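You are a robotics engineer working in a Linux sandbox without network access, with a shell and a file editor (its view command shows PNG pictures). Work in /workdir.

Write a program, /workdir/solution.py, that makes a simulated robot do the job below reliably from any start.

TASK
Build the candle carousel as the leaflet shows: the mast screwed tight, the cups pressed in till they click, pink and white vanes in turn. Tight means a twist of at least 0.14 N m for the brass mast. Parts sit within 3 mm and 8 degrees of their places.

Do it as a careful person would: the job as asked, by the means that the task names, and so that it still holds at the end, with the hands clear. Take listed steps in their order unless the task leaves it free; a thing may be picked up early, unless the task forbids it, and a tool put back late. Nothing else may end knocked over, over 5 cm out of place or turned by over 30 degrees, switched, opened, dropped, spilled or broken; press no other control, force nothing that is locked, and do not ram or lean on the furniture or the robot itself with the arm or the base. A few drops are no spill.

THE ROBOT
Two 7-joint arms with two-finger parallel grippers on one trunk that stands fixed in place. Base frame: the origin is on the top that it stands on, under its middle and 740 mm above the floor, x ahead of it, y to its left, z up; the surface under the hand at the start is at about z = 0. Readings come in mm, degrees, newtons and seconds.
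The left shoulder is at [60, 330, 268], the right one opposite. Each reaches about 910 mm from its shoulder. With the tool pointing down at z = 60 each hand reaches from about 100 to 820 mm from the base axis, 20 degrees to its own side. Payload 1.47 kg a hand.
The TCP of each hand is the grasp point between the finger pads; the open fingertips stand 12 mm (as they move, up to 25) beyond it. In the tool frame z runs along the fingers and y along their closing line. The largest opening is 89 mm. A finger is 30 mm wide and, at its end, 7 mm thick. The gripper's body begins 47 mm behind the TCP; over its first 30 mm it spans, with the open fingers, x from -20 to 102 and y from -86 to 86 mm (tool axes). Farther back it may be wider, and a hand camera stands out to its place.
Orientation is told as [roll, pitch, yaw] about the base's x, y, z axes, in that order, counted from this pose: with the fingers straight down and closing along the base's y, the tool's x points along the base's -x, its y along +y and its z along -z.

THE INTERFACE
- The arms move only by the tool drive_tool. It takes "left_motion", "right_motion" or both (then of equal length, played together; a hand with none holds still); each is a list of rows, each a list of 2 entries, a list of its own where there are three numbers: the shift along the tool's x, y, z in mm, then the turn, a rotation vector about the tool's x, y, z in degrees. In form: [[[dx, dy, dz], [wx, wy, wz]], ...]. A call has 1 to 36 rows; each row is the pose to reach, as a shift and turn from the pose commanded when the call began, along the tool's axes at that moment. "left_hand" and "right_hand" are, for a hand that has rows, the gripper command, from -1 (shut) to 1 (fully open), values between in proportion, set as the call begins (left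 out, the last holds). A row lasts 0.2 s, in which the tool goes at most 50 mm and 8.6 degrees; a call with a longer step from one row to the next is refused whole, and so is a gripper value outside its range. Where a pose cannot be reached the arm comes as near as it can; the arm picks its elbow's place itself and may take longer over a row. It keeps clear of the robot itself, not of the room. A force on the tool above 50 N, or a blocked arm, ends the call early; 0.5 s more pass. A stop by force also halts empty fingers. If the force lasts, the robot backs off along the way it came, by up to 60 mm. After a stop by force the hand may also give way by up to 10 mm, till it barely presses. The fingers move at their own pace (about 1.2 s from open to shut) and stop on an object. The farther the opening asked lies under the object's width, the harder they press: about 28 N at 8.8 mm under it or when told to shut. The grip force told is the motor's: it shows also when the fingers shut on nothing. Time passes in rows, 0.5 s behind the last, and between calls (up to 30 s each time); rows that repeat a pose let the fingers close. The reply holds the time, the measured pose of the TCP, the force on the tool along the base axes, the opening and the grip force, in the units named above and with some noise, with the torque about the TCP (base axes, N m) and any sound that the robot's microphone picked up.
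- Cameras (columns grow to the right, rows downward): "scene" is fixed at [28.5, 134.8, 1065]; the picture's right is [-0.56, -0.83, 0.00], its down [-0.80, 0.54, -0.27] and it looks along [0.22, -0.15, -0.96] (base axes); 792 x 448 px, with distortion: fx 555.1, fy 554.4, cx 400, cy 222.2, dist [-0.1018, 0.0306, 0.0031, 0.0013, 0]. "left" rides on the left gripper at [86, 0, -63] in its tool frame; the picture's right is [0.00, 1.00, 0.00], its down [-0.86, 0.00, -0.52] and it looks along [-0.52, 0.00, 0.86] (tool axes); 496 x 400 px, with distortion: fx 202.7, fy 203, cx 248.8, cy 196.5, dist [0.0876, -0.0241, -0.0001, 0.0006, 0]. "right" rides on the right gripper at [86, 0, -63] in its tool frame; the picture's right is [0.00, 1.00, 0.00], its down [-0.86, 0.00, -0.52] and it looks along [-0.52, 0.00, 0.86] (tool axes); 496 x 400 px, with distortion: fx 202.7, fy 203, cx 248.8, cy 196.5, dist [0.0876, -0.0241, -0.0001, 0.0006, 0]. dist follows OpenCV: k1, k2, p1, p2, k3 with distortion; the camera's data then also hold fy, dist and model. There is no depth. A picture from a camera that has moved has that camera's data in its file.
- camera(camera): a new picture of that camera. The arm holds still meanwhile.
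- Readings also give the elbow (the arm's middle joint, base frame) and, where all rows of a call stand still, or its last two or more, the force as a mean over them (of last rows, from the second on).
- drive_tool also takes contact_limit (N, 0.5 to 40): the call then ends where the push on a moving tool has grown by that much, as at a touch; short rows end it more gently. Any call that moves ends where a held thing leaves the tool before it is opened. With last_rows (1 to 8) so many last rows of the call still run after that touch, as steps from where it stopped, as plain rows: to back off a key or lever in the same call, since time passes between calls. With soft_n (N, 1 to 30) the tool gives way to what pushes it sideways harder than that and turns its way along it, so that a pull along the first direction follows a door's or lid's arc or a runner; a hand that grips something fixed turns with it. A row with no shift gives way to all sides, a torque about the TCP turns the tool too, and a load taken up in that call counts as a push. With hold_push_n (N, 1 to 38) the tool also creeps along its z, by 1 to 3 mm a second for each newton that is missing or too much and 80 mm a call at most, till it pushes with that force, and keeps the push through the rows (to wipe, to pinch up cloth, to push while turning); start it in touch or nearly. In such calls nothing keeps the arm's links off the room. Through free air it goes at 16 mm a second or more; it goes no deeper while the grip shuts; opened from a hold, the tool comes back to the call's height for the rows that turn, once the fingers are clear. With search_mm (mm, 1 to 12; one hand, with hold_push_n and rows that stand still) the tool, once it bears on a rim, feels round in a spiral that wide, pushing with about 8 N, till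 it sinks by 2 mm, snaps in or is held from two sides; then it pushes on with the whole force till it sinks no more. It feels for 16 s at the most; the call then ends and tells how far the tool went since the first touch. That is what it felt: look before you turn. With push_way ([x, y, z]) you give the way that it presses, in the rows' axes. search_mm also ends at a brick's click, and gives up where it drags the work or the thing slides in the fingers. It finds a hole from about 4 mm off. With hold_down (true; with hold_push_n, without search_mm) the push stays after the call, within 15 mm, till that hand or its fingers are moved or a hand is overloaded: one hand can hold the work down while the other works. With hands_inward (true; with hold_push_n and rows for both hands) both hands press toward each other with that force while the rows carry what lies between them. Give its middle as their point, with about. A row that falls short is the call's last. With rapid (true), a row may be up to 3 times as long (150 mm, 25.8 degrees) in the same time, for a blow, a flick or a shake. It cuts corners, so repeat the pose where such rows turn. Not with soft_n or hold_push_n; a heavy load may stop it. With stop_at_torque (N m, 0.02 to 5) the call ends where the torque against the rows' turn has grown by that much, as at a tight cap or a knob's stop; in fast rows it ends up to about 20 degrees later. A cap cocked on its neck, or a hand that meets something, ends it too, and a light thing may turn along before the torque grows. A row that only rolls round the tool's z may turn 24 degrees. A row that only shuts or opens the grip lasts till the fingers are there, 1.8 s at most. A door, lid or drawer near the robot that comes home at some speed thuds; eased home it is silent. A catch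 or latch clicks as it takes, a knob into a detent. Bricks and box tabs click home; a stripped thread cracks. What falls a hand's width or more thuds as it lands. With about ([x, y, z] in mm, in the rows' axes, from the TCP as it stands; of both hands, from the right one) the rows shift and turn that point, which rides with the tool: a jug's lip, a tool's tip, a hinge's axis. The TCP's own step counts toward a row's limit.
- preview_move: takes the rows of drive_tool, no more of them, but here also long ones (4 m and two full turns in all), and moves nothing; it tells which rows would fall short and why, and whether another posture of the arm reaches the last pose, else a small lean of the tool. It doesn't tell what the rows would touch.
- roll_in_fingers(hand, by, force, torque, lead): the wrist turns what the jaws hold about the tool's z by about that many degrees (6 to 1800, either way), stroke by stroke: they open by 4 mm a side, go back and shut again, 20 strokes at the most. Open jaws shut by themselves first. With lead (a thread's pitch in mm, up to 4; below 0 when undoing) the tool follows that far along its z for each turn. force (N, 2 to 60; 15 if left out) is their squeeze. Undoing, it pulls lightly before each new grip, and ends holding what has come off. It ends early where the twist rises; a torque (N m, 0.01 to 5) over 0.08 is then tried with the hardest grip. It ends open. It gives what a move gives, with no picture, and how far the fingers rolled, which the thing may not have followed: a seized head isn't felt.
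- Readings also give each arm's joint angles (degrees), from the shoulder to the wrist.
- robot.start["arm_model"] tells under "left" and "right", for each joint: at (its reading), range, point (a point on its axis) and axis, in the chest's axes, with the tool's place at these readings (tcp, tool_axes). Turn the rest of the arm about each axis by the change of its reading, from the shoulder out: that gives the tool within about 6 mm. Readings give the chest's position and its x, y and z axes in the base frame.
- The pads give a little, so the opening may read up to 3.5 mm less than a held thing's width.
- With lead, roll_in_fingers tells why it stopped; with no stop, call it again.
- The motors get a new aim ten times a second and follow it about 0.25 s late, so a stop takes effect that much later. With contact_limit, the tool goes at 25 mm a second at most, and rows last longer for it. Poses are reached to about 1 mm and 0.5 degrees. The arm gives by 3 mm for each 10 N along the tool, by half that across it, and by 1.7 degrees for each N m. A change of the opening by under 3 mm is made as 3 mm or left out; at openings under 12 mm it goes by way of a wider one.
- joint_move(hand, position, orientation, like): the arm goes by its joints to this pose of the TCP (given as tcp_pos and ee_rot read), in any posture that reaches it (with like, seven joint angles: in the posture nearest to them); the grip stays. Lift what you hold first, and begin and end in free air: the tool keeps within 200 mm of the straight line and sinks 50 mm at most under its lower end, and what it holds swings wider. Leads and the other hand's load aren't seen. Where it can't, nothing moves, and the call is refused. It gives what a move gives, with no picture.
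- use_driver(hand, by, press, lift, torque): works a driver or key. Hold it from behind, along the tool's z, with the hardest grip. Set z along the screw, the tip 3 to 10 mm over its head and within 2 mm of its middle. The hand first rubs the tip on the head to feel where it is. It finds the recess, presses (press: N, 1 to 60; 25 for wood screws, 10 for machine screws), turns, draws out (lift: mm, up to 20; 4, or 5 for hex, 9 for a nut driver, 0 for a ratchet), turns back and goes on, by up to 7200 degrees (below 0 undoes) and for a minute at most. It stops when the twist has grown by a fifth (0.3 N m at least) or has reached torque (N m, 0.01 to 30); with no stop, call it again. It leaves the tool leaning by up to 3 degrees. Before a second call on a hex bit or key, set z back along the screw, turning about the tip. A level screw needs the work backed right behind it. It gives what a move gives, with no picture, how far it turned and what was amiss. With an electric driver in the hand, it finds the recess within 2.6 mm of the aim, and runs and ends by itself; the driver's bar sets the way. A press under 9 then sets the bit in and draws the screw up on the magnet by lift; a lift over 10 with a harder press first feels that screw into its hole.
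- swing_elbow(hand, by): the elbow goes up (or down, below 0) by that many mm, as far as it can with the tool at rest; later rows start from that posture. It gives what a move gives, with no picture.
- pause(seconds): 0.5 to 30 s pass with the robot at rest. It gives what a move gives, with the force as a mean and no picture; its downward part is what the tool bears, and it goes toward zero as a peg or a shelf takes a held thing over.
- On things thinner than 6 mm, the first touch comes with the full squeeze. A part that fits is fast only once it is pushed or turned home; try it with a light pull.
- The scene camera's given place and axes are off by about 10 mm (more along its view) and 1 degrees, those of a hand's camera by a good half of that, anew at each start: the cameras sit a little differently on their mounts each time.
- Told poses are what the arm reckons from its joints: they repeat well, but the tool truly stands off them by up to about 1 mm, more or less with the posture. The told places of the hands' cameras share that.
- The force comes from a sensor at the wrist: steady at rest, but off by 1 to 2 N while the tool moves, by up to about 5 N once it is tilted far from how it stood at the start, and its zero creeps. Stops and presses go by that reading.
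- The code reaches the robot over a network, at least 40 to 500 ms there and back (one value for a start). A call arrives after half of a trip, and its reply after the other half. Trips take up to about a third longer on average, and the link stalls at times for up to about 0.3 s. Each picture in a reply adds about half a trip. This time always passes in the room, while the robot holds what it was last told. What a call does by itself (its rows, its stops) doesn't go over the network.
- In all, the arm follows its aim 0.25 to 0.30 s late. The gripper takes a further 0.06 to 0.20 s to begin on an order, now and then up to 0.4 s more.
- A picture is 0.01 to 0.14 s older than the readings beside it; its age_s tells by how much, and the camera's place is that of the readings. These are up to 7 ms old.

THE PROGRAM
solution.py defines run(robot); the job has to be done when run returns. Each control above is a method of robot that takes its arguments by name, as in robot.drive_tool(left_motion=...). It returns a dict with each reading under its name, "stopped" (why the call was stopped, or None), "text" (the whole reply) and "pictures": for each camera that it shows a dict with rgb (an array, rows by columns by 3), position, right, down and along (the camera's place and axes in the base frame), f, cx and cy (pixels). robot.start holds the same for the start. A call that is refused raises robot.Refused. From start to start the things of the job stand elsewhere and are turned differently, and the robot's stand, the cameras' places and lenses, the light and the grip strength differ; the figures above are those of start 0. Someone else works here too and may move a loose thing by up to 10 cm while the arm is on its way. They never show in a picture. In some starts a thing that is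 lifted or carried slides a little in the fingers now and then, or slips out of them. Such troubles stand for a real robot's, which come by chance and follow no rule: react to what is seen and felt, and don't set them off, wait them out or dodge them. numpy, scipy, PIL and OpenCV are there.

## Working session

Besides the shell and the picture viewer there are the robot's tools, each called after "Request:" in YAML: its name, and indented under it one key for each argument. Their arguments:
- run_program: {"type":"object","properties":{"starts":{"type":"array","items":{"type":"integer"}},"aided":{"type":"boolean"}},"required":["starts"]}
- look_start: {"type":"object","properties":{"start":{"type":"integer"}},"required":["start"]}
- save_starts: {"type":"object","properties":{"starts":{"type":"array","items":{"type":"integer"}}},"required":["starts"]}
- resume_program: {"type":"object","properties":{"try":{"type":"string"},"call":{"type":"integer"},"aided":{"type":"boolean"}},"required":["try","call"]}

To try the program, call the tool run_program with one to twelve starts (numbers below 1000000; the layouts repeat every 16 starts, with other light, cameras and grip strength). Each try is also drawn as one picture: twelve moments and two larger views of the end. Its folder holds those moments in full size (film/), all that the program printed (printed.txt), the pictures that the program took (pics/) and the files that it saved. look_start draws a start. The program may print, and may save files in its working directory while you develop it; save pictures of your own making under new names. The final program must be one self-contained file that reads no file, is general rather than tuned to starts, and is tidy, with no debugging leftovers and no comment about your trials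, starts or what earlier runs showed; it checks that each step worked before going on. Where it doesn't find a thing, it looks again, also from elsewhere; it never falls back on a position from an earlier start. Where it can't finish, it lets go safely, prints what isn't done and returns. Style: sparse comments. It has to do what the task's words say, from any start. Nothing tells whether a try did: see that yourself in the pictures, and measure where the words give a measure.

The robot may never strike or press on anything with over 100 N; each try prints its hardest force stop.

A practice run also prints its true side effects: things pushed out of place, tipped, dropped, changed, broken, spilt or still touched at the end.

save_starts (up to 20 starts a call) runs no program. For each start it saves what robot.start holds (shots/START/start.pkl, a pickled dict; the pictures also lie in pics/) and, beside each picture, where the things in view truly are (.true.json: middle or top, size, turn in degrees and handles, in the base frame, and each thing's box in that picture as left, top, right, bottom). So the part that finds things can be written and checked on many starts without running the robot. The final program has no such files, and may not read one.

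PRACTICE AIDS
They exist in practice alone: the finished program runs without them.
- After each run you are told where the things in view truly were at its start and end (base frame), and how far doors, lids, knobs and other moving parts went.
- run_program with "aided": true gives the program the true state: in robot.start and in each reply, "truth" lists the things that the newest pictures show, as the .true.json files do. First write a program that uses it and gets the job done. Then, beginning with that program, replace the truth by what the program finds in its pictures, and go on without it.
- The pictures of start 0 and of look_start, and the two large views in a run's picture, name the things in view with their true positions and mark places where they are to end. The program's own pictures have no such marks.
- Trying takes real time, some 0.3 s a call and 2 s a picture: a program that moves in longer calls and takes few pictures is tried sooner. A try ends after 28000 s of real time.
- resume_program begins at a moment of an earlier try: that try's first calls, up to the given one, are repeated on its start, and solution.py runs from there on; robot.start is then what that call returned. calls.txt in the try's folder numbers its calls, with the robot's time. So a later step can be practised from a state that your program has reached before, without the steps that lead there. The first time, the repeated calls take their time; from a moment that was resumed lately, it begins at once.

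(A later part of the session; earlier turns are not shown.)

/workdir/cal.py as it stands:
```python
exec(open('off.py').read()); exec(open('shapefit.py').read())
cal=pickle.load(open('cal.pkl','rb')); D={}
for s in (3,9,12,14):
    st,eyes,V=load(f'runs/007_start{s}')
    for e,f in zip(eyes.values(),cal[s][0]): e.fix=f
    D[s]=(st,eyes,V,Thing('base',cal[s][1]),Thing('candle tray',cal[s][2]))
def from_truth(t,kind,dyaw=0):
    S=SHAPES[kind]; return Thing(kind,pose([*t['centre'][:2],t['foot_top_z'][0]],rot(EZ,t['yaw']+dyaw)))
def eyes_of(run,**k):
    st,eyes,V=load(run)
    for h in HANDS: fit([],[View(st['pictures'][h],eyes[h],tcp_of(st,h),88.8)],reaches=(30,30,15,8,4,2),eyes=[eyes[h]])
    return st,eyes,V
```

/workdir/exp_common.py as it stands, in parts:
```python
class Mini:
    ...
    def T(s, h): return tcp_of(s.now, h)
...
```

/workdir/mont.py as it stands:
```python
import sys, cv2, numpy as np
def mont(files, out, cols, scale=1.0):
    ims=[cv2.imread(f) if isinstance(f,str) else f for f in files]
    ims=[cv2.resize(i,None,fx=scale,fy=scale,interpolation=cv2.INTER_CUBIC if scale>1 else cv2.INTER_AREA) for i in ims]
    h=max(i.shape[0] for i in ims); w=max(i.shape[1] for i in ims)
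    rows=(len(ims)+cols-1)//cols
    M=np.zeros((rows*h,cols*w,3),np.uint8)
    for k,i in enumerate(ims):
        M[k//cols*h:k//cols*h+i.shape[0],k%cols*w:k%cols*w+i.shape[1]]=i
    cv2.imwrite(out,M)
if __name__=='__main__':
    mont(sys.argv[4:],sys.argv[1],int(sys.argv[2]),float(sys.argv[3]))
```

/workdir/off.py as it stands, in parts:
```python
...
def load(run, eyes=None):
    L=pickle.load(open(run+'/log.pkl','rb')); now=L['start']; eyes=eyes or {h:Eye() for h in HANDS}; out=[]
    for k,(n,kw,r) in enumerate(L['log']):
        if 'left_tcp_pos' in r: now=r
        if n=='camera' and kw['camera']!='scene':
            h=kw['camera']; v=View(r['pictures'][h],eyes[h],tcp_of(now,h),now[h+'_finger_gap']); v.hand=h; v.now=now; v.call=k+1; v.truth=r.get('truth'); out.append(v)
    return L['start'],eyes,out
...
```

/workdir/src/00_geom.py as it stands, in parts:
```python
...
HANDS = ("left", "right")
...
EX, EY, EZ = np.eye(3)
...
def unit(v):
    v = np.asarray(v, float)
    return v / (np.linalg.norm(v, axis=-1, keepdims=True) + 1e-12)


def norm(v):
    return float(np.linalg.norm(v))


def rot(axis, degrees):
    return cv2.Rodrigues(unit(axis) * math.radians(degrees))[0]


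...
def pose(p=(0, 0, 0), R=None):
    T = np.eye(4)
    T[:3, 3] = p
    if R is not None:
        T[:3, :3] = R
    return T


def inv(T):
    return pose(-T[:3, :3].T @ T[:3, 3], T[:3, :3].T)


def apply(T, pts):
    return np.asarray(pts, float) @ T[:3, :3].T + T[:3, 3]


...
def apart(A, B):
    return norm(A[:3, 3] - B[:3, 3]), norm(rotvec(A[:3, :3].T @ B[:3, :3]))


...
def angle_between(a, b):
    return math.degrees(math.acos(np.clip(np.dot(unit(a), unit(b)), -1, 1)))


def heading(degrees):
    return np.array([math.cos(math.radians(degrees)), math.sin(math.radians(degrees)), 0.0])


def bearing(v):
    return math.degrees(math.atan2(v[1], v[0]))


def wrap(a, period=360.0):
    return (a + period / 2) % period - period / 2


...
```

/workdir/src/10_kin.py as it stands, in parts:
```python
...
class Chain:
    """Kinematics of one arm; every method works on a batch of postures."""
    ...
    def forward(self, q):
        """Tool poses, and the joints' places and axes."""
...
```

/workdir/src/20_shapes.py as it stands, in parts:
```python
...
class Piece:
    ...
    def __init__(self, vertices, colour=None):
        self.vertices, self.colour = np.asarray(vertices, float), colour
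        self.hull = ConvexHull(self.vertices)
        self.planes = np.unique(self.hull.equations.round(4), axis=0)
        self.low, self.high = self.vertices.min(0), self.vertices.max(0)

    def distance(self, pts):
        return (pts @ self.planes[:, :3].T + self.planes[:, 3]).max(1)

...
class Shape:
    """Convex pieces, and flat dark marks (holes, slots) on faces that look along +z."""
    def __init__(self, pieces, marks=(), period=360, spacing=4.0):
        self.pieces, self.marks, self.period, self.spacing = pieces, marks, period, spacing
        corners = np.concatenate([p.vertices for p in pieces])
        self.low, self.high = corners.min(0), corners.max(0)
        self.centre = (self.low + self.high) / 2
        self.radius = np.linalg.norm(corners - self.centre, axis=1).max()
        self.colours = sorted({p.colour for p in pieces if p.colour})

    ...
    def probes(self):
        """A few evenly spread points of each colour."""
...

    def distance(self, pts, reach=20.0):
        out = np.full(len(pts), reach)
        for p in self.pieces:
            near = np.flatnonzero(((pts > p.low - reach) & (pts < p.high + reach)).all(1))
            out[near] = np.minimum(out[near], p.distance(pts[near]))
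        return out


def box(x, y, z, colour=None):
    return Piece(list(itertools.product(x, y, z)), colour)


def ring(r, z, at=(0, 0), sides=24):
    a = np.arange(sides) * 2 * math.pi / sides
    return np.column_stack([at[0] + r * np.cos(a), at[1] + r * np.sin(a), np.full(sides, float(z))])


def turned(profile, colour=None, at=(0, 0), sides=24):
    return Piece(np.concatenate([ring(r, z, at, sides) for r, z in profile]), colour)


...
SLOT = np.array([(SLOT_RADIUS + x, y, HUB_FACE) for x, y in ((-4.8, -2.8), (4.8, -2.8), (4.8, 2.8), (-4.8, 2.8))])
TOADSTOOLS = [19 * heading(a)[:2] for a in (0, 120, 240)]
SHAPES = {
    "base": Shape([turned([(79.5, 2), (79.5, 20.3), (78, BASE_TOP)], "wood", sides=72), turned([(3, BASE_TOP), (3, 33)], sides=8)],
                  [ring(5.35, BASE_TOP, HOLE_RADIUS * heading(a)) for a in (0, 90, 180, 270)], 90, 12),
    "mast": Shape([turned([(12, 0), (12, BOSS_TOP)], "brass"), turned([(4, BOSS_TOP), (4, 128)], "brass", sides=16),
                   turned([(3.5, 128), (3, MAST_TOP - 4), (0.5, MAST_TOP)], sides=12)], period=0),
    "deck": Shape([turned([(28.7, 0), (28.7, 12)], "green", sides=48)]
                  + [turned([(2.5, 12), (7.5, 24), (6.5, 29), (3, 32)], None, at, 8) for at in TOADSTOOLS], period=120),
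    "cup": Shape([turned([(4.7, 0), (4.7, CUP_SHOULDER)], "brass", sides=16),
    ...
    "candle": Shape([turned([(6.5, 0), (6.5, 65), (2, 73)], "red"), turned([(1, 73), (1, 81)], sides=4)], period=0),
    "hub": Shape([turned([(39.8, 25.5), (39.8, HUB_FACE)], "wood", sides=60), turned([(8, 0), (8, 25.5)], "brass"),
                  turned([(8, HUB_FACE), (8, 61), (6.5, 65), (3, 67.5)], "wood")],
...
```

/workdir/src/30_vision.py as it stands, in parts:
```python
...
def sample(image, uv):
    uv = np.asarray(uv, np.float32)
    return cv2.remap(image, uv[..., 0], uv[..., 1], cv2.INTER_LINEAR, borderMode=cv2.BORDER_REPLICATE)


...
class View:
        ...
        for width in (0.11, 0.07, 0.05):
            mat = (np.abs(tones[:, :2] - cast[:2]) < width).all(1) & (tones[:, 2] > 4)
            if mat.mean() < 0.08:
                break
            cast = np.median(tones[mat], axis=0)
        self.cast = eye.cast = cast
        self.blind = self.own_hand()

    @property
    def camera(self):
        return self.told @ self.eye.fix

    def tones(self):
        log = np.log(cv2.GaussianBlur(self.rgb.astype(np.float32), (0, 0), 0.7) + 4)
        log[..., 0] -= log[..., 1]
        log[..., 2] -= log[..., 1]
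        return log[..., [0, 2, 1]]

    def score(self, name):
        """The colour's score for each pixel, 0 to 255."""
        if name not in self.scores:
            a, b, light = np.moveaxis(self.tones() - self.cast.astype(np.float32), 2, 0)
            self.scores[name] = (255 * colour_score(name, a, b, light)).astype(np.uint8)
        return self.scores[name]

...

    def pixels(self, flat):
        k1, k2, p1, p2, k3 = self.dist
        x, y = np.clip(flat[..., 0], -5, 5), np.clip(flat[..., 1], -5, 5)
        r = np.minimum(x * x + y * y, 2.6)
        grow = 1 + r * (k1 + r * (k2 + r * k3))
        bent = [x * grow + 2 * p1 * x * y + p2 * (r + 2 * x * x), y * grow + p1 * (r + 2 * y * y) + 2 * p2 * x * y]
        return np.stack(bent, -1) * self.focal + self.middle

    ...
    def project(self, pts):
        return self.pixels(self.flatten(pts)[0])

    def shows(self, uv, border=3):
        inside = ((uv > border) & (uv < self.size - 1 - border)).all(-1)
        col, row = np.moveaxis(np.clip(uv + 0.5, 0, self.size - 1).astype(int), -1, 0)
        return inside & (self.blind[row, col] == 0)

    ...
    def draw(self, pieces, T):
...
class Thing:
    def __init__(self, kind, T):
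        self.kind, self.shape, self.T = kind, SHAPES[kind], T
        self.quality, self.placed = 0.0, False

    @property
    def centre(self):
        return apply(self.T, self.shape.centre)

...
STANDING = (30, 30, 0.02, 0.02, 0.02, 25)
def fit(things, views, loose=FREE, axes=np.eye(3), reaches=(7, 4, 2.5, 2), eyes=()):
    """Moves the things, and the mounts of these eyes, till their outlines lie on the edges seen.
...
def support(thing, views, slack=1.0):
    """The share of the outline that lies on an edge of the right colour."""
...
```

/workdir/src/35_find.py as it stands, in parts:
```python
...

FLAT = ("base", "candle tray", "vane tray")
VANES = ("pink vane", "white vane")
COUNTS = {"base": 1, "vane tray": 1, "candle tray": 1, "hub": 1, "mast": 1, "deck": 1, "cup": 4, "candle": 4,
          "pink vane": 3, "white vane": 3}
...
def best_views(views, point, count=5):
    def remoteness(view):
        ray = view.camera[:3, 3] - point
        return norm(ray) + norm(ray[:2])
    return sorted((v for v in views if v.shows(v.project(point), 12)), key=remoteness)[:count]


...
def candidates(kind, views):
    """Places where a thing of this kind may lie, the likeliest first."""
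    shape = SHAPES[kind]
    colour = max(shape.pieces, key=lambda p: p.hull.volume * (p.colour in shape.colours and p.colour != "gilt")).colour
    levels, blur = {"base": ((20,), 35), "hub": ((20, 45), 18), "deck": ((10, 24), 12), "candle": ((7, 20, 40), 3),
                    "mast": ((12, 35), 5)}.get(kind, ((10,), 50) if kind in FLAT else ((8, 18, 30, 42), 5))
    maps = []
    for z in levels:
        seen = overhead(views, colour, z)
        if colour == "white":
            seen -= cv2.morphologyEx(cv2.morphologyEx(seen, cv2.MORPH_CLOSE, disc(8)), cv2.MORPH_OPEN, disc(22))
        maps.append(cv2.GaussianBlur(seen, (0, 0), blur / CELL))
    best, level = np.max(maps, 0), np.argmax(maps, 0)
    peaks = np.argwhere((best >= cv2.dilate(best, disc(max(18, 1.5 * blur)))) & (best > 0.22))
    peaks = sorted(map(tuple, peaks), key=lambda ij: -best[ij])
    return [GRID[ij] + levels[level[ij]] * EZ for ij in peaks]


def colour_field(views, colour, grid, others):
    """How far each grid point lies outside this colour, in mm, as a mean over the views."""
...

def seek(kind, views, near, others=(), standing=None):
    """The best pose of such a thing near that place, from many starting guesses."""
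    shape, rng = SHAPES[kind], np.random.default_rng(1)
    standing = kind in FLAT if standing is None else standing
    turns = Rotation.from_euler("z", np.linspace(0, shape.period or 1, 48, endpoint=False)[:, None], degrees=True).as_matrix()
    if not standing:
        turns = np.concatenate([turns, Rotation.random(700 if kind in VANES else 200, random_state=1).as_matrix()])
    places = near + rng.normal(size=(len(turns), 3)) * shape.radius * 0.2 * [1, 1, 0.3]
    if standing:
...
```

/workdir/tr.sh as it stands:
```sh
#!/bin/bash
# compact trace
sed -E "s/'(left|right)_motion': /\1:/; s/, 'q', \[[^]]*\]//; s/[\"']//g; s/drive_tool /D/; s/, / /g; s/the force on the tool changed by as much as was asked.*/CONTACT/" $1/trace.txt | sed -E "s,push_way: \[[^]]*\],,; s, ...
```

View /workdir/v/a.png

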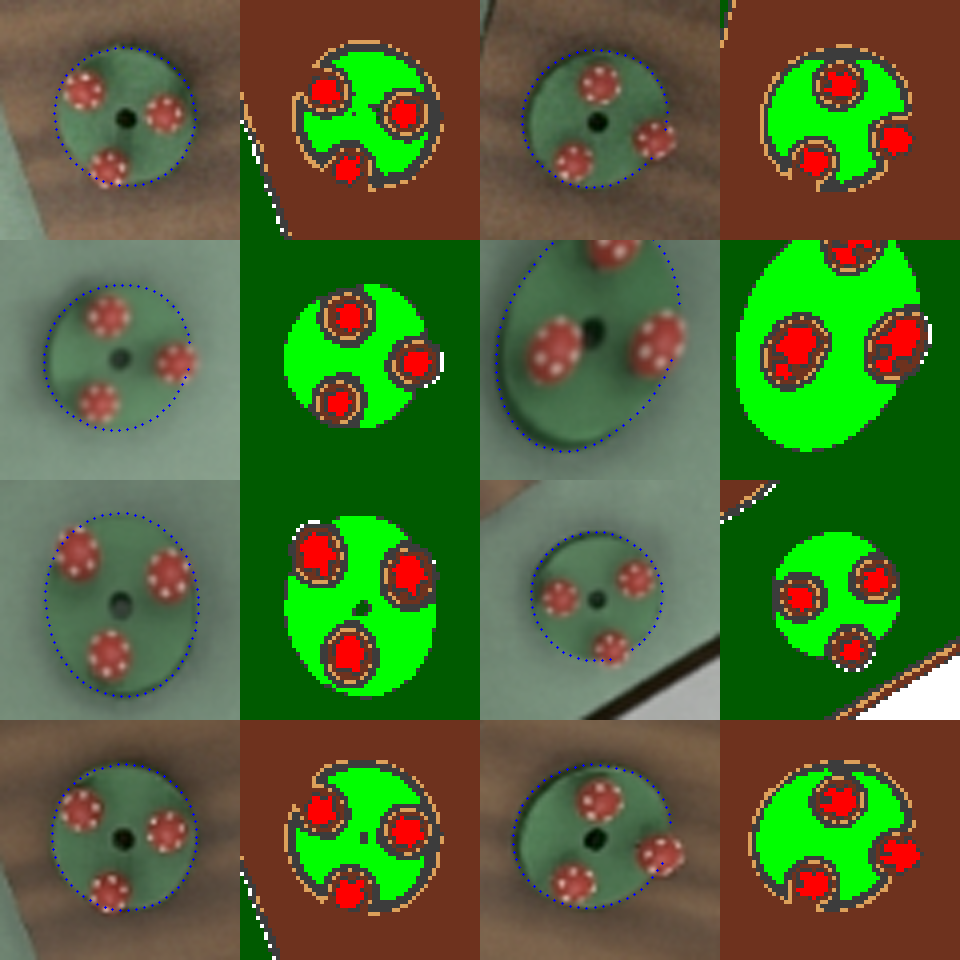

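```bash
cd /workdir; cat shapefit.py | head -30; cat > t17.py <<'EOF'
exec(open('cal.py').read())
from scipy.optimize import minimize
def mk(p):
    R,r,z0,z1,rh=p
    return Shape([turned([(28.7, 0), (28.7, 12)], "green", sides=48)]
      + [turned([(r, z0), (r*0.85, z0+(z1-z0)*.55), (r*0.45, z1)], "red", R*heading(a)[:2], 16) for a in (0,120,240)],[ring(rh,12)], period=120)
data=[]
SHAPES['deck']=mk([19,7.5,23,31,4.5])
for s in (3,9,12,14):
    st,eyes,V=D[s][:3]; S=V[:12]
    tr=[t for t in st['truth'] if 'deck' in t['name']][0]
    best=None
    for dy in range(0,120,15):
        t=from_truth(tr,'deck',dy); vs=best_views(S,t.centre); fit([t],vs,STANDING)
        if best is None or t.quality>best.quality: best=t
    data.append((best,vs)); print(best.quality,wrap(bearing(best.T[:3,0])-tr['yaw'],120))
def cost(p):
    S=mk(p); q=0
    for t,vs in data: t.shape=S; q+=support(t,vs,0.7)
    return -q/4
p=np.array([19,7.5,23,31,4.5])
for it in range(2):
    r=minimize(cost,p,method='Nelder-Mead',options=dict(maxfev=150,initial_simplex=np.vstack([p,p+np.diag([1,1,2,2,.6])]))); p=r.x; cost(p)
    for t,vs in data: fit([t],vs,STANDING,reaches=(3,2))
    print(p,r.fun,[round(t.quality,2) for t,_ in data])
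EOF
python t17.py
```

```text
from scipy.optimize import least_squares
def undist(v,uv):
    K=np.array([[v.focal[0],0,v.middle[0]],[0,v.focal[1],v.middle[1]],[0,0,1]])
    return cv2.undistortPoints(uv.reshape(-1,1,2),K,v.dist)[:,0]
def hull_d(v,verts,T,pts):
    f,d=v.flatten(apply(T,verts)); o=cv2.convexHull(f.astype(np.float32),returnPoints=False)[:,0]; c=f[o]; n=unit((np.roll(c,-1,0)-c)[:,::-1]*[1,-1])
    return (pts@n.T-(c*n).sum(1)).max(1)*v.focal[0]
def shapefit(build,par,groups,loose,rounds=(5,3,2),sig=3.0):
    """groups: list of (thing, views); build(par)->Shape"""
    names=list(par); x0=np.array([par[k] for k in names],float); x=x0.copy()
    free=[i for i in range(6) if loose[i]>0.1]
    for reach in rounds:
        S=build(dict(zip(names,x))); obs=[]
        for gi,(t,vs) in enumerate(groups):
            t.shape=S; fit([t],vs,loose,reaches=(reach,reach))
            for v in vs:
                p,n,h,c=find_edges(v,S,t.T,reach)
                if len(p)<5: continue
                f=undist(v,h); loops=[q.vertices for q in S.pieces]+list(S.marks)
                f0=v.flatten(apply(t.T,p))[0]
                which=np.argmin([abs(hull_d(v,l,t.T,f0)) for l in loops],0)
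                obs+=[(gi,v,k,f[which==k]) for k in set(which)]
        n=len(x)
        def res(z):
            S=build(dict(zip(names,z[:n]))); loops=[q.vertices for q in S.pieces]+list(S.marks); Ts=[]
            for gi,(t,_) in enumerate(groups):
                d=np.zeros(6); d[free]=z[n+gi*len(free):n+(gi+1)*len(free)]
                Ts.append(pose(t.centre)@nudge(d)@pose(-t.centre)@t.T)
            res.Ts=Ts
            return np.concatenate([hull_d(v,loops[k],Ts[gi],f) for gi,v,k,f in obs]+[(z[:n]-x0)/sig/3,z[n:]/50])
0.5836662295735385 -0.46746755301607834
0.6447165387218808 -0.6403896548107468
0.6940893128877414 -0.4660968816957478
0.6224663372015254 -2.8234582530222383
[18.95  7.18 24.55 32.22  4.35] -0.5790805121105628 [np.float64(0.59), np.float64(0.64), np.float64(0.7), np.float64(0.62)]
[19.27  7.17 25.1  32.32  4.35] -0.580105829682521 [np.float64(0.6), np.float64(0.65), np.float64(0.7), np.float64(0.63)]
```

```bash
cd /workdir; python - <<'EOF'
import re
p='src/20_shapes.py'; s=open(p).read()
s=s.replace('''TOADSTOOLS = [19 * heading(a)[:2] for a in (0, 120, 240)]
''','')
s=s.replace('''                  + [turned([(2.5, 12), (7.5, 24), (6.5, 29), (3, 32)], None, at, 8) for at in TOADSTOOLS], period=120),''',
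'''                  + [turned([(7.2, 25), (6.1, 29), (3.2, 32.3)], "red", 19.1 * heading(a), 16) for a in (0, 120, 240)],
                  [ring(4.35, 12)], 120),''')
s=s.replace('turned([(8, 0), (8, 25.5)], "brass"),','turned([(8, 0), (8, 25.5)]),')
open(p,'w').write(s)
p='src/35_find.py'; s=open(p).read()
a=s.index('def seek('); 
s=s[:a]+'''def guesses(shape, views, near, others, upright):
    """Poses at which the shape lies inside its colours in all views, the best first."""
    turns = np.array([rot(EZ, a) for a in np.linspace(0, shape.period, 48, endpoint=False)])
    if not upright:
        turns = np.concatenate([turns, Rotation.random(700 if shape.period == 360 else 200, random_state=1).as_matrix()])
    places = near + np.random.default_rng(1).normal(size=(len(turns), 3)) * shape.radius * 0.2 * [1, 1, 0.3]
    if upright:
        places[:, 2] = shape.centre[2] + (0 if shape.flat else 6)
    cell = shape.radius / 26 + 0.6
    half = np.array([1.6, 1.6, 0.2 if shape.flat else 1.15]) * shape.radius + 12
    corner = np.append((near - half)[:2], max(near[2] - half[2], -4))
    axes = [np.arange(a, b, cell, dtype=np.float32) for a, b in zip(corner, near + half + EZ * shape.centre[2])]
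    grid = np.stack(np.meshgrid(*axes, indexing="ij"), -1)
    fields = [colour_field(views, c, grid, others) for c in shape.colours]
    table = np.stack([np.stack([f] + list(np.gradient(f, cell)), -1) for f in fields])
    pts = np.concatenate([shape.probes[c] for c in shape.colours]) - shape.centre
    which = np.repeat(np.arange(len(fields)), len(pts) // len(fields))
    damping = np.diag([0.6, 0.6, 1e6 if shape.flat else 0.6] + [1e6 if upright else 0.3] * 2 + [0.3])
    for step in range(15):
        arms = pts @ turns.transpose(0, 2, 1)
        index = np.clip(np.round((arms + places[:, None] - corner) / cell).astype(int), 0, np.array(grid.shape[:3]) - 1)
        found = table[which, index[..., 0], index[..., 1], index[..., 2]]
        sunk = np.maximum(-1 - arms[..., 2] - places[:, None, 2], 0)
        miss, slope = found[..., 0] + sunk, found[..., 1:] - (sunk > 0)[..., None] * EZ
        if step < 14:
            J = np.concatenate([slope, np.cross(arms, slope) / shape.radius], 2)
            weighted = (J / (1 + miss[..., None] / (3 * cell))).transpose(0, 2, 1)
            move = -np.linalg.solve(weighted @ J + damping, weighted @ miss[..., None])[..., 0]
            places = places + move[:, :3]
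            turns = Rotation.from_rotvec(move[:, 3:] / shape.radius).as_matrix() @ turns
    poses = []
    for i in np.argsort(np.log1p(miss / cell).mean(1))[:120]:
        T = pose(places[i], turns[i]) @ pose(-shape.centre)
        if len(poses) < (10 if shape.period == 360 and not shape.flat else 4) and not any(same_pose(shape, T, p) for p in poses):
            poses.append(T)
    return poses


def same_pose(shape, A, B):
    turn = apart(A, B)[1] if shape.period == 360 else angle_between(A[:3, 2], B[:3, 2])
    if 0 < shape.period < 360:
        turn += 2 * abs(wrap(bearing(A[:3, 0]) - bearing(B[:3, 0]), shape.period))
    return norm(apply(A, shape.centre) - apply(B, shape.centre)) < 0.25 * shape.radius and turn < 24


def misfit(thing, views):
    """The share of the thing's surface points that do not show their colour."""
    wrong = [[True]]
    for view in views:
        for colour, pts in thing.shape.probes.items():
            uv = view.project(apply(thing.T, pts))
            wrong.append(sample(cv2.dilate(view.score(colour), np.ones((5, 5))), uv[None])[0][view.shows(uv)] < 110)
    return np.concatenate(wrong).mean()


def settle(thing, views, others=(), reaches=(4, 2.5, 2)):
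    """Fits a thing whose pose is nearly known; a round thing that nearly stands is taken to stand."""
    views = [v.behind(others, thing) for v in views]
    fit([thing], views, STANDING if thing.shape.flat else FREE, reaches=reaches)
    if thing.kind in ROUND and thing.T[2, 2] > 0.97:
        stood = Thing(thing.kind, pose(thing.centre, rot(EZ, bearing(thing.T[:3, 0]))) @ pose(-thing.shape.centre))
        fit([stood], views, UPRIGHT, reaches=(3, 2))
        if stood.quality > 0.88 * thing.quality:
            thing.T, thing.quality = stood.T, stood.quality


def seek(kind, views, near, others):
    """The best pose of such a thing near that place."""
    shape, best = SHAPES[kind], None
    others = [t for t in others if norm(t.centre - near) < 170 and (not t.shape.flat or (t.kind, kind) == ("base", "hub"))]
    for upright in [False] if kind in VANES else [True] if shape.flat else [True, False]:
        tries = [Thing(kind, T) for T in guesses(shape, views, near, others, upright)]
        for thing in tries:
            loose = STANDING if shape.flat else UPRIGHT if upright else FREE
            fit([thing], views, loose, reaches=(12, 8, 5, 3) if shape.flat else (6, 3))
        tries = sorted(tries, key=lambda t: -t.quality)[:4]
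        for thing in tries:
            settle(thing, views, others)
        top = max(tries, key=lambda t: t.quality)
        if shape.flat:
            return min((t for t in tries if t.quality >= 0.85 * top.quality), key=lambda t: misfit(t, views))
        if best is None or top.quality > best.quality + 0.15:
            best = top
        if best.quality > 0.6:
            break
    return best


def find(kind, views, known, around=None):
    """Things of this kind that are not yet known, the surest first."""
    found = []
    places = [p for p in candidates(kind, views) if around is None or norm((p - around)[:2]) < 170]
    for place in places[:30 if kind in VANES else 10]:
        sure = known + [t for t in found if t.quality > SURE]
        close = best_views(views, place)
        if len(close) > 1 and not any(t.kind == kind and t.covers(place) for t in sure):
            thing = seek(kind, close, place, sure)
            thing.quality *= min(1, 1.25 - misfit(thing, close))
            found.append(thing)
    kept = []
    for thing in sorted(found, key=lambda t: -t.quality):
        if thing.quality > 0.25 and not any(thing.clashes(t) for t in known + kept):
            kept.append(thing)
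    return kept
'''
s=s.replace('''FLAT = ("base", "candle tray", "vane tray")
VANES = ("pink vane", "white vane")
''','''FLAT = ("base", "vane tray", "candle tray")
ROUND = ("hub", "mast", "deck", "cup", "candle")
VANES = ("pink vane", "white vane")
SURE = 0.48
''')
s=s.replace('''    colour = max(shape.pieces, key=lambda p: p.hull.volume * (p.colour in shape.colours and p.colour != "gilt")).colour
''','''    colour = SHAPES[kind].pieces[0].colour
''').replace('''    shape = SHAPES[kind]
    colour =''','''    colour =''')
open(p,'w').write(s)
p='src/20_shapes.py'; s=open(p).read()
s=s.replace('''        self.colours = sorted''','''        self.flat = min(self.high[:2] - self.low[:2]) > 150
        self.colours = sorted''')
open(p,'w').write(s)
p='src/30_vision.py'; s=open(p).read()
s=s.replace('''    def pixels(self, flat):''','''    def behind(self, things, thing):
        """This view, blind where the other things stand before that one."""
        eye, view = self.camera[:3, 3], copy.copy(self)
        ray = thing.centre - eye
        for other in things:
            aside = norm(np.cross(other.centre - eye, unit(ray)))
            nearer = other is not thing and not other.shape.flat and (thing.shape.flat or norm(other.centre - eye) < norm(ray))
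            if nearer and aside < other.shape.radius + thing.shape.radius:
                view.blind = view.blind | self.draw(other.shape.pieces, other.T)
        return view

    def pixels(self, flat):''')
s=s.replace('''        self.quality, self.placed = 0.0, False
''','''        self.quality, self.host = 0.0, None
''')
s=s.replace('''    @property
    def upright(self):
        return self.T[2, 2] > 0.97


FREE = (30, 30, 30, 25, 25, 25)
''','''    def distance(self, pts, reach=20.0):
        return self.shape.distance(apply(inv(self.T), pts), reach)

    def covers(self, point):
        return self.distance(point[None])[0] < 6

    def clashes(self, other):
        """Whether both are readings of one and the same thing."""
        if self.shape.flat != other.shape.flat:
            return False
        return (other.distance(apply(self.T, self.shape.points)) < 2).mean() > 0.2


FREE = (30, 30, 30, 25, 25, 25)
UPRIGHT = (30, 30, 30, 0.02, 0.02, 25)
''')
open(p,'w').write(s)
EOF
cat > t16.py <<'EOF'
exec(open('cal.py').read())
kinds=sys.argv[2].split(',') if len(sys.argv)>2 else list(COUNTS)
for s in map(int,sys.argv[1].split(',')):
    st,eyes,V=D[s][:3]; S=V[:12]; known=[]
    for kind in kinds:
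        t0=time.time(); F=find(kind,S,known); out=[]
        for t in F:
            tr=min(st['truth'],key=lambda u:norm(np.array(u['centre'])-t.centre)); e=norm(np.array(tr['centre'])-t.centre)
            out.append('%.2f%s'%(t.quality,'(%s %.0f %d/%d)'%(tr['name'][:4],e,round(angle_between(t.T[:3,2],EZ)),tr['tilt']) if e<15 else '(%d)'%angle_between(t.T[:3,2],EZ)))
        known+=[t for t in F[:COUNTS[kind]] if t.quality>SURE]
        print(s,kind,'%.1fs'%(time.time()-t0),' '.join(out))
EOF
python t16.py 3,9,12,14
```

```text
3 base 1.4s 0.87(caro 1 0/0)
3 vane tray 1.1s 0.80(0) 0.28(0)
3 candle tray 0.7s 0.86(0)
3 hub 5.5s 0.92(roto 1 0/0) 0.27(90)
3 mast 4.4s 0.83(bras 1 0/0)
3 deck 1.1s 0.59(toad 1 0/0)
3 cup 4.2s 0.74(bras 1 0/0) 0.71(0) 0.70(bras 1 0/0) 0.70(0) 0.33(0)
3 candle 3.9s 0.70(red  4 0/0) 0.66(red  4 0/0) 0.64(red  5 0/0) 0.61(red  12 0/0)
3 pink vane 3.3s 0.90(pink 1 74/73) 0.86(pink 1 90/90) 0.80(pink 1 90/90) 0.27(109)
3 white vane 7.9s 0.90(whit 1 73/73) 0.84(whit 1 73/73) 0.76(whit 1 90/90) 0.34(129) 0.32(50) 0.31(147) 0.31(90) 0.29(136) 0.27(83) 0.26(87) 0.25(93)
9 base 1.5s 0.88(caro 1 0/0)
9 vane tray 1.4s 0.67(0) 0.25(0)
9 candle tray 0.9s 0.87(0)
9 hub 6.4s 0.85(roto 1 0/0) 0.31(82)
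9 mast 2.9s 0.85(bras 0 0/0)
9 deck 0.6s 0.64(toad 1 0/0)
9 cup 2.6s 0.77(0) 0.65(bras 1 0/0) 0.64(bras 1 0/0) 0.60(0)
9 candle 3.3s 0.70(red  3 0/0) 0.68(red  2 0/0) 0.63(red  3 0/0) 0.63(red  3 0/0)
9 pink vane 3.1s 0.82(pink 1 72/73) 0.77(pink 1 89/90) 0.73(pink 1 89/90) 0.52(139)
9 white vane 7.0s 0.83(whit 0 88/90) 0.80(whit 1 90/90) 0.77(whit 1 93/90) 0.49(161) 0.36(91) 0.28(18) 0.26(126) 0.25(120) 0.25(145)
12 base 1.3s 0.89(caro 1 0/0)
12 vane tray 1.0s 0.76(0)
12 candle tray 0.7s 0.82(0)
12 hub 7.3s 0.91(roto 1 0/0) 0.31(95)
12 mast 4.2s 0.80(bras 1 0/0) 0.28(20) 0.25(7)
12 deck 0.6s 0.69(toad 1 0/0)
12 cup 4.0s 0.72(bras 2 0/0) 0.68(bras 1 0/0) 0.65(0) 0.62(0) 0.29(0)
12 candle 3.6s 0.71(red  4 0/0) 0.70(red  3 0/0) 0.70(red  4 0/0) 0.66(red  4 0/0)
12 pink vane 2.7s 0.86(pink 1 84/83) 0.82(pink 1 90/90) 0.79(pink 2 91/90) 0.42(43) 0.30(42)
12 white vane 7.4s 0.84(whit 2 73/73) 0.80(whit 1 146/149) 0.70(whit 2 107/105) 0.42(134) 0.35(127) 0.34(128) 0.34(56) 0.31(127) 0.29(89) 0.29(139) 0.27(61) 0.26(131) 0.26(80)
14 base 1.2s 0.89(caro 1 0/0)
14 vane tray 1.0s 0.80(0) 0.29(0)
14 candle tray 0.7s 0.85(0)
14 hub 7.2s 0.90(roto 1 0/0) 0.32(88)
14 mast 4.2s 0.86(bras 0 0/0)
14 deck 0.5s 0.64(toad 1 0/0)
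14 cup 3.8s 0.76(bras 1 0/0) 0.72(bras 1 0/0) 0.70(0) 0.64(0) 0.35(0)
14 candle 3.6s 0.74(red  4 0/0) 0.72(red  4 0/0) 0.69(red  5 0/0) 0.68(red  5 0/0)
14 pink vane 2.9s 0.86(pink 1 75/73) 0.85(pink 1 90/90) 0.83(pink 1 90/90) 0.35(118) 0.27(52)
14 white vane 6.6s 0.88(whit 1 148/149) 0.80(whit 1 90/90) 0.38(whit 10 57/2) 0.35(128) 0.32(108) 0.31(47) 0.30(132) 0.30(142) 0.28(143) 0.28(77) 0.27(167) 0.27(76) 0.27(51) 0.25(73)
```

```bash
cd /workdir; wc -l src/*; python - <<'EOF'
exec(open('off.py').read())
st=pickle.load(open('shots/0/start.pkl','rb'))
for h in HANDS:
    c=Chain(st,h); q=np.array(st[h+'_joint angles']); T,P,A=c.forward(q)
    print(h,c.low,c.high); print(P[0].round()); print(apply(inv(T[0]),P[0][4:]).round()); print(st[h+'_elbow'])
L=pickle.load(open('runs/018_start0/log.pkl','rb'))
r=L['log'][1][2]; print([k for k in r]); print(r['stopped']); print(r['text'][:300])
EOF
```

```text
  108 src/00_geom.py
   90 src/10_kin.py
  159 src/20_shapes.py
  292 src/30_vision.py
  176 src/35_find.py
  825 total
left [-175. -116. -175.   -3. -175.  -95. -175.] [175. 118. 175. 181. 175. 178. 175.]
[[ 60. 330. 268.]
 [ 60. 330. 268.]
 [-65. 415. 519.]
 [-21. 404. 545.]
 [311. 289. 556.]
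 [311. 289. 556.]
 [382. 261. 459.]]
[[  71.   27. -247.]
 [  71.   27. -247.]
 [   0.   -0. -150.]]
[-20.1, 404.0, 545.0]
right [-175. -116. -175.   -3. -175.  -95. -175.] [175. 118. 175. 181. 175. 178. 175.]
[[  60. -330.  268.]
 [  60. -330.  268.]
 [  50. -423.  546.]
 [  94. -398.  556.]
 [ 378. -199.  498.]
 [ 378. -199.  498.]
 [ 437. -152.  401.]]
[[  60.  -47. -247.]
 [  60.  -47. -247.]
 [   0.   -0. -150.]]
[93.9, -398.1, 556.1]
['stopped', 'text', 'time_s', 'left_tcp_pos', 'left_ee_rot', 'left_wrist_force', 'left_torque', 'left_finger_gap', 'left_grasp_force', 'left_joint angles', 'left_elbow', 'right_tcp_pos', 'right_ee_rot', 'right_wrist_force', 'right_torque', 'right_finger_gap', 'right_grasp_force', 'right_joint angles', 'right_elbow', "right joints allow a turn about the tool's z of", 'chest position', 'chest axes', 'hardest press of base, trunk or arm so far', 'stops so far', 'stopped in row 9 (right hand)', 'truth', 'pictures']
stopped in row 9 (right hand): the force on the tool changed by as much as was asked; the commanded pose now lies on the row's line, as far along as the tool got
time_s: 404.9
left_tcp_pos: [308.6, 491.3, 348.5]
left_ee_rot: [-0.1, -0.1, -106.9]
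left_wrist_force: [-1.1, 0.0, -0.5]
left_torque: [0.01, -0.17, -0.02]
left_finger_gap: 27.7
left_grasp_force: 0.0
left_joint angles: [45.4, -61.0, -41.1, 124.8, -36.5, 105.5, 84.5]
left_elbow: [-81.8, 523.1, 445.0]
r
```

```bash
cd /workdir; ls runs/015_start0 runs/007_start3 | head -30; for r in 007_start3; do ./tr.sh runs/$r 400 150 | head -8; done; grep -h "stop_at_torque\|roll_in" runs/01[0-5]*/trace.txt | sed -E "s/, 'q', \[[^]]*\]//; s/[\"']//g" | cut -c1-520 | tail -9
```

```text
runs/007_start3:
calls.txt
film
film.png
log.pkl
pics
printed.txt
solution.py
trace.txt

runs/015_start0:
calls.txt
film
film.png
log.pkl
pics
printed.txt
solution.py
trace.txt
# 1 D{left:(6 
# 2 D{right:(3 
# 3 joint_move {hand: right position: [250.0 -620.0 380.0] orientation: [0.0 0.0 -149.99999999984996] like: [-56.9 -24.4 0.0 115.7 0.0 88.8 -86.8]} t 
# 4 joint_move {hand: left position: [426.8847785914984 589.2432571410993 276.42421902094304] orientation: [0.0 14.999999999984997 -142.5000000002175]
# 5 D{left:(1 
# 7 joint_move {hand: left position: [414.33615934159155 406.9386500036232 276.42421902094304] orientation: [0.0 14.99999999998501 -168.75000000019125
# 8 D{left:(1 
# 10 joint_move {hand: left position: [415.33100382673024 227.32800530015862 276.42421902094304] orientation: [0.0 14.999999999984997 164.999999999834
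# 6 drive_tool {left_motion: (10, [[0.0, 0.0, 0.0], [0.0, 0.0, 15.0]]), hold_push_n: 8, stop_at_torque: 0.11} t 154.4 ([321.7, 78.0, 142.1], [-0.2, 0.3, -130.6], F, [-4.0, 2.7, 7.0], M, [0.04, -0.02, 0.07], gap, 8.1, 27.1) []
# 7 drive_tool {left_motion: (10, [[0.0, 0.0, 0.0], [0.0, 0.0, 15.0]]), hold_push_n: 8, stop_at_torque: 0.14} t 157.2 ([321.4, 78.4, 141.5], [-0.2, 0.2, -145.4], F, [-4.3, 3.1, 6.5], M, [-0.02, -0.07, 0.01], gap, 8.1, 28.5) []
# 17 roll_in_fingers {hand: left, by: 180, force: 40, torque: 0.2, lead: 1.0} t 185.8 ([323.2, 79.4, 139.6], [0.0, 0.1, -9.9], F, [-0.8, 0.2, -0.2], M, [-0.02, -0.12, 0.0], gap, 14.0, 0.1) [fingers rolled: 180.0, strokes: 2]
# 8 drive_tool {left_motion: (30, [[0.0, 0.0, 0.0], [13.2, 0.5, 26.9]]), hold_push_n: 8, push_way: [0.4415058527917452, 0.017225065869462375, 0.8970930158330443], stop_at_torque: 0.12, about: [-2, 0, 13]} t 154.0 ([320.8, 66.6, 84.9], [-0.8, -26.5, 57.9], F, [-0.7, 0.5, 0.5], M, [-0.01, -0.07, -0.08], gap, 7.6, 27.9) [stops so far: 1, the hardest at 50 N, stopped in row 19 (left hand): the torque grew by the amount asked; the commanded pose is now the measured one]
# 15 drive_tool {left_motion: (30, [[0.0, 0.0, 0.0], [13.3, 0.1, 26.9]]), hold_push_n: 8, push_way: [0.44463517918492756, 0.0046899143799907506, 0.895699482044227], stop_at_torque: 0.16, about: [-2, 0, 13]} t 165.2 ([318.9, 70.2, 57.9], [-0.6, -27.0, 71.9], F, [-1.4, -0.7, 0.3], M, [0.1, -0.2, -0.09], gap, 24.1, 27.8) [stops so far: 1, the hardest at 50 N, stopped in row 5 (left hand): the torque grew by the amount asked; the commanded pose is now the measured one]
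# 22 drive_tool {left_motion: (30, [[0.0, 0.0, 0.0], [13.3, 0.1, 26.9]]), hold_push_n: 8, push_way: [0.4430711908241798, 0.0031293216269467905, 0.8964809686813204], stop_at_torque: 0.2, about: [-2, 0, 13]} t 179.1 ([318.1, 72.1, 57.5], [-0.5, -27.1, 61.7], F, [-0.5, -1.1, -0.1], M, [0.02, -0.25, -0.07], gap, 24.1, 27.9) [stops so far: 1, the hardest at 50 N, stopped in row 16 (left hand): the torque grew by the amount asked; the commanded pose is now the measured one]
# 29 drive_tool {left_motion: (30, [[0.0, 0.0, 0.0], [13.2, -0.1, 26.9]]), hold_push_n: 8, push_way: [0.4415058527917452, -0.0031320161979250527, 0.8972529032692902], stop_at_torque: 0.25, about: [-2, 0, 13]} t 189.2 ([319.4, 72.1, 57.9], [-0.2, -26.7, 73.5], F, [-1.7, -0.9, 0.4], M, [0.05, -0.19, -0.05], gap, 24.1, 28.0) [stops so far: 1, the hardest at 50 N, stopped in row 3 (left hand): the torque grew by the amount asked; the commanded pose is now the measured one]
# 36 drive_tool {left_motion: (30, [[0.0, 0.0, 0.0], [13.2, 0.1, 26.9]]), hold_push_n: 8, push_way: [0.4399391698559152, 0.004702039906300026, 0.8980152658208033], stop_at_torque: 0.3, about: [-2, 0, 13]} t 200.6 ([318.4, 71.5, 57.8], [-0.4, -26.5, 67.7], F, [-2.0, -0.5, -0.1], M, [0.03, -0.2, -0.05], gap, 23.5, 27.8) [stops so far: 1, the hardest at 50 N, stopped in row 9 (left hand): the torque grew by the amount asked; the commanded pose is now the measured one]
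# 43 drive_tool {left_motion: (30, [[0.0, 0.0, 0.0], [13.2, -0.1, 26.9]]), hold_push_n: 8, push_way: [0.43993916985591514, -0.0031347012282387787, 0.8980221046693102], stop_at_torque: 0.4, about: [-2, 0, 13]} t 218.9 ([315.2, 74.1, 56.5], [0.3, -25.9, 45.5], F, [-5.6, 1.9, 7.0], M, [0.18, -0.2, 0.29], gap, 23.5, 28.2) [stops so far: 1, the hardest at 50 N]
```

```bash
cd /workdir; sed -n '/^def run/,$p' runs/007_start3/solution.py | head -22 | cut -c1-200; echo ------; sed -n '/^def run/,$p' runs/015_start0/solution.py | cut -c1-220 | head -30; grep -h "roll_in" runs/0*/trace.txt | sed -E "s/\(\[.*\]\) / /; s/[\"']//g" | cut -c1-330 | head -6;  grep -h "stop_at_torque" runs/01[3-5]*/trace.txt | sed -E "s/, 'q', \[[^]]*\]//; s/[\"']//g" | cut -c1-420 | head -3
```

```text
def run(robot):
    m = Mini(robot)
    tr = {t['name']: t for t in robot.start['truth']}
    B = np.array(tr['carousel base']['centre'], float)
    def cam_at(p, yaw, pitch):
        R = tool_down(yaw, pitch); return pose(np.array(p) - R @ MOUNT[:3, 3], R)
    def park(h):
        sg = 1 if h == 'left' else -1
        m.jump(h, pose([250, sg * 620, 380], tool_down(sg * 150)))
    try:
        for h in HANDS: m.by(h, [0, 0, 380 - m.T(h)[2, 3]])
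        park('right')
        for h, sg in (('left', 1), ('right', -1)):
            ys = (630, 420, 210) if sg > 0 else (-420, -210, 0)
            for y in ys:
                if m.jump(h, cam_at([480, y, 360], sg * 180 + (y - sg * 330) / 8, 15)): m.by(h, [0, 0, 0], hold=0); m.shot(h)
            for y in ys[::-1]:
                if m.jump(h, cam_at([250, y, 360], sg * 70 + (y - sg * 330) / 8, 15)): m.by(h, [0, 0, 0], hold=0); m.shot(h)
            park(h)
        # close views of some vanes
        for t in robot.start['truth']:
            if 'vane' not in t['name']: continue
------
def run(robot):
    m = Mini(robot); r = m.r
    def at(p, z, yaw, pitch=0): return pose([p[0], p[1], z], tool_down(yaw, pitch))
    def tell(*names):
        m.shot('scene')
        for t in m.truth:
            if any(n in t['name'] for n in names): r.note('   TRUTH', t['name'], t['centre'], t['yaw'], t['tilt'], t['foot_top_z'])
    Z = [0, 0, 0]; B = np.array([327, 86, 0.])
    try:
        m.by('left', [0, 0, 100]); m.by('left', [0, 350, 0])
        h = 'right'; P = [229, -141]
        m.by(h, [100, -50, 60]); m.jump(h, at(P, 340, -170)); m.line(h, at(P, 140, -170), grip=36); m.shot(h)
        m.line(h, at(P, 83, -170), v=15); m.grip(h, 0, 4); m.shot(h)
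        m.by(h, [0, 0, 200]); m.line(h, at(B, 182 + 71 + 20, -170)); m.shot(h)
        m.line(h, at(B, 182 + 71 - 45, -170), v=3, contact_limit=2); m.shot(h)
        m.now = r.drive_tool(right_motion=[[Z, Z]] * 8, hold_push_n=3); m.shot(h)
        m.grip(h, 32, 3); m.shot(h); m.by(h, [0, 0, 60]); m.shot(h); tell('hub'); m.now = r.pause(seconds=5); tell('hub')
    finally:
        m.r.save()
# 15 roll_in_fingers {hand: left, by: 1800, force: 25, torque: 0.18, lead: 1.0} t 87.3  [fingers rolled: 1070.0, strokes: 7]
# 17 roll_in_fingers {hand: left, by: 1800, force: 25, torque: 0.18, lead: 1.0} t 135.5  [fingers rolled: 379.0, strokes: 5, stopped: it turns too hard, or the strokes slip, at about 0.11 N m]
# 17 roll_in_fingers {hand: left, by: 180, force: 40, torque: 0.2, lead: 1.0} t 185.8  [fingers rolled: 180.0, strokes: 2]
```

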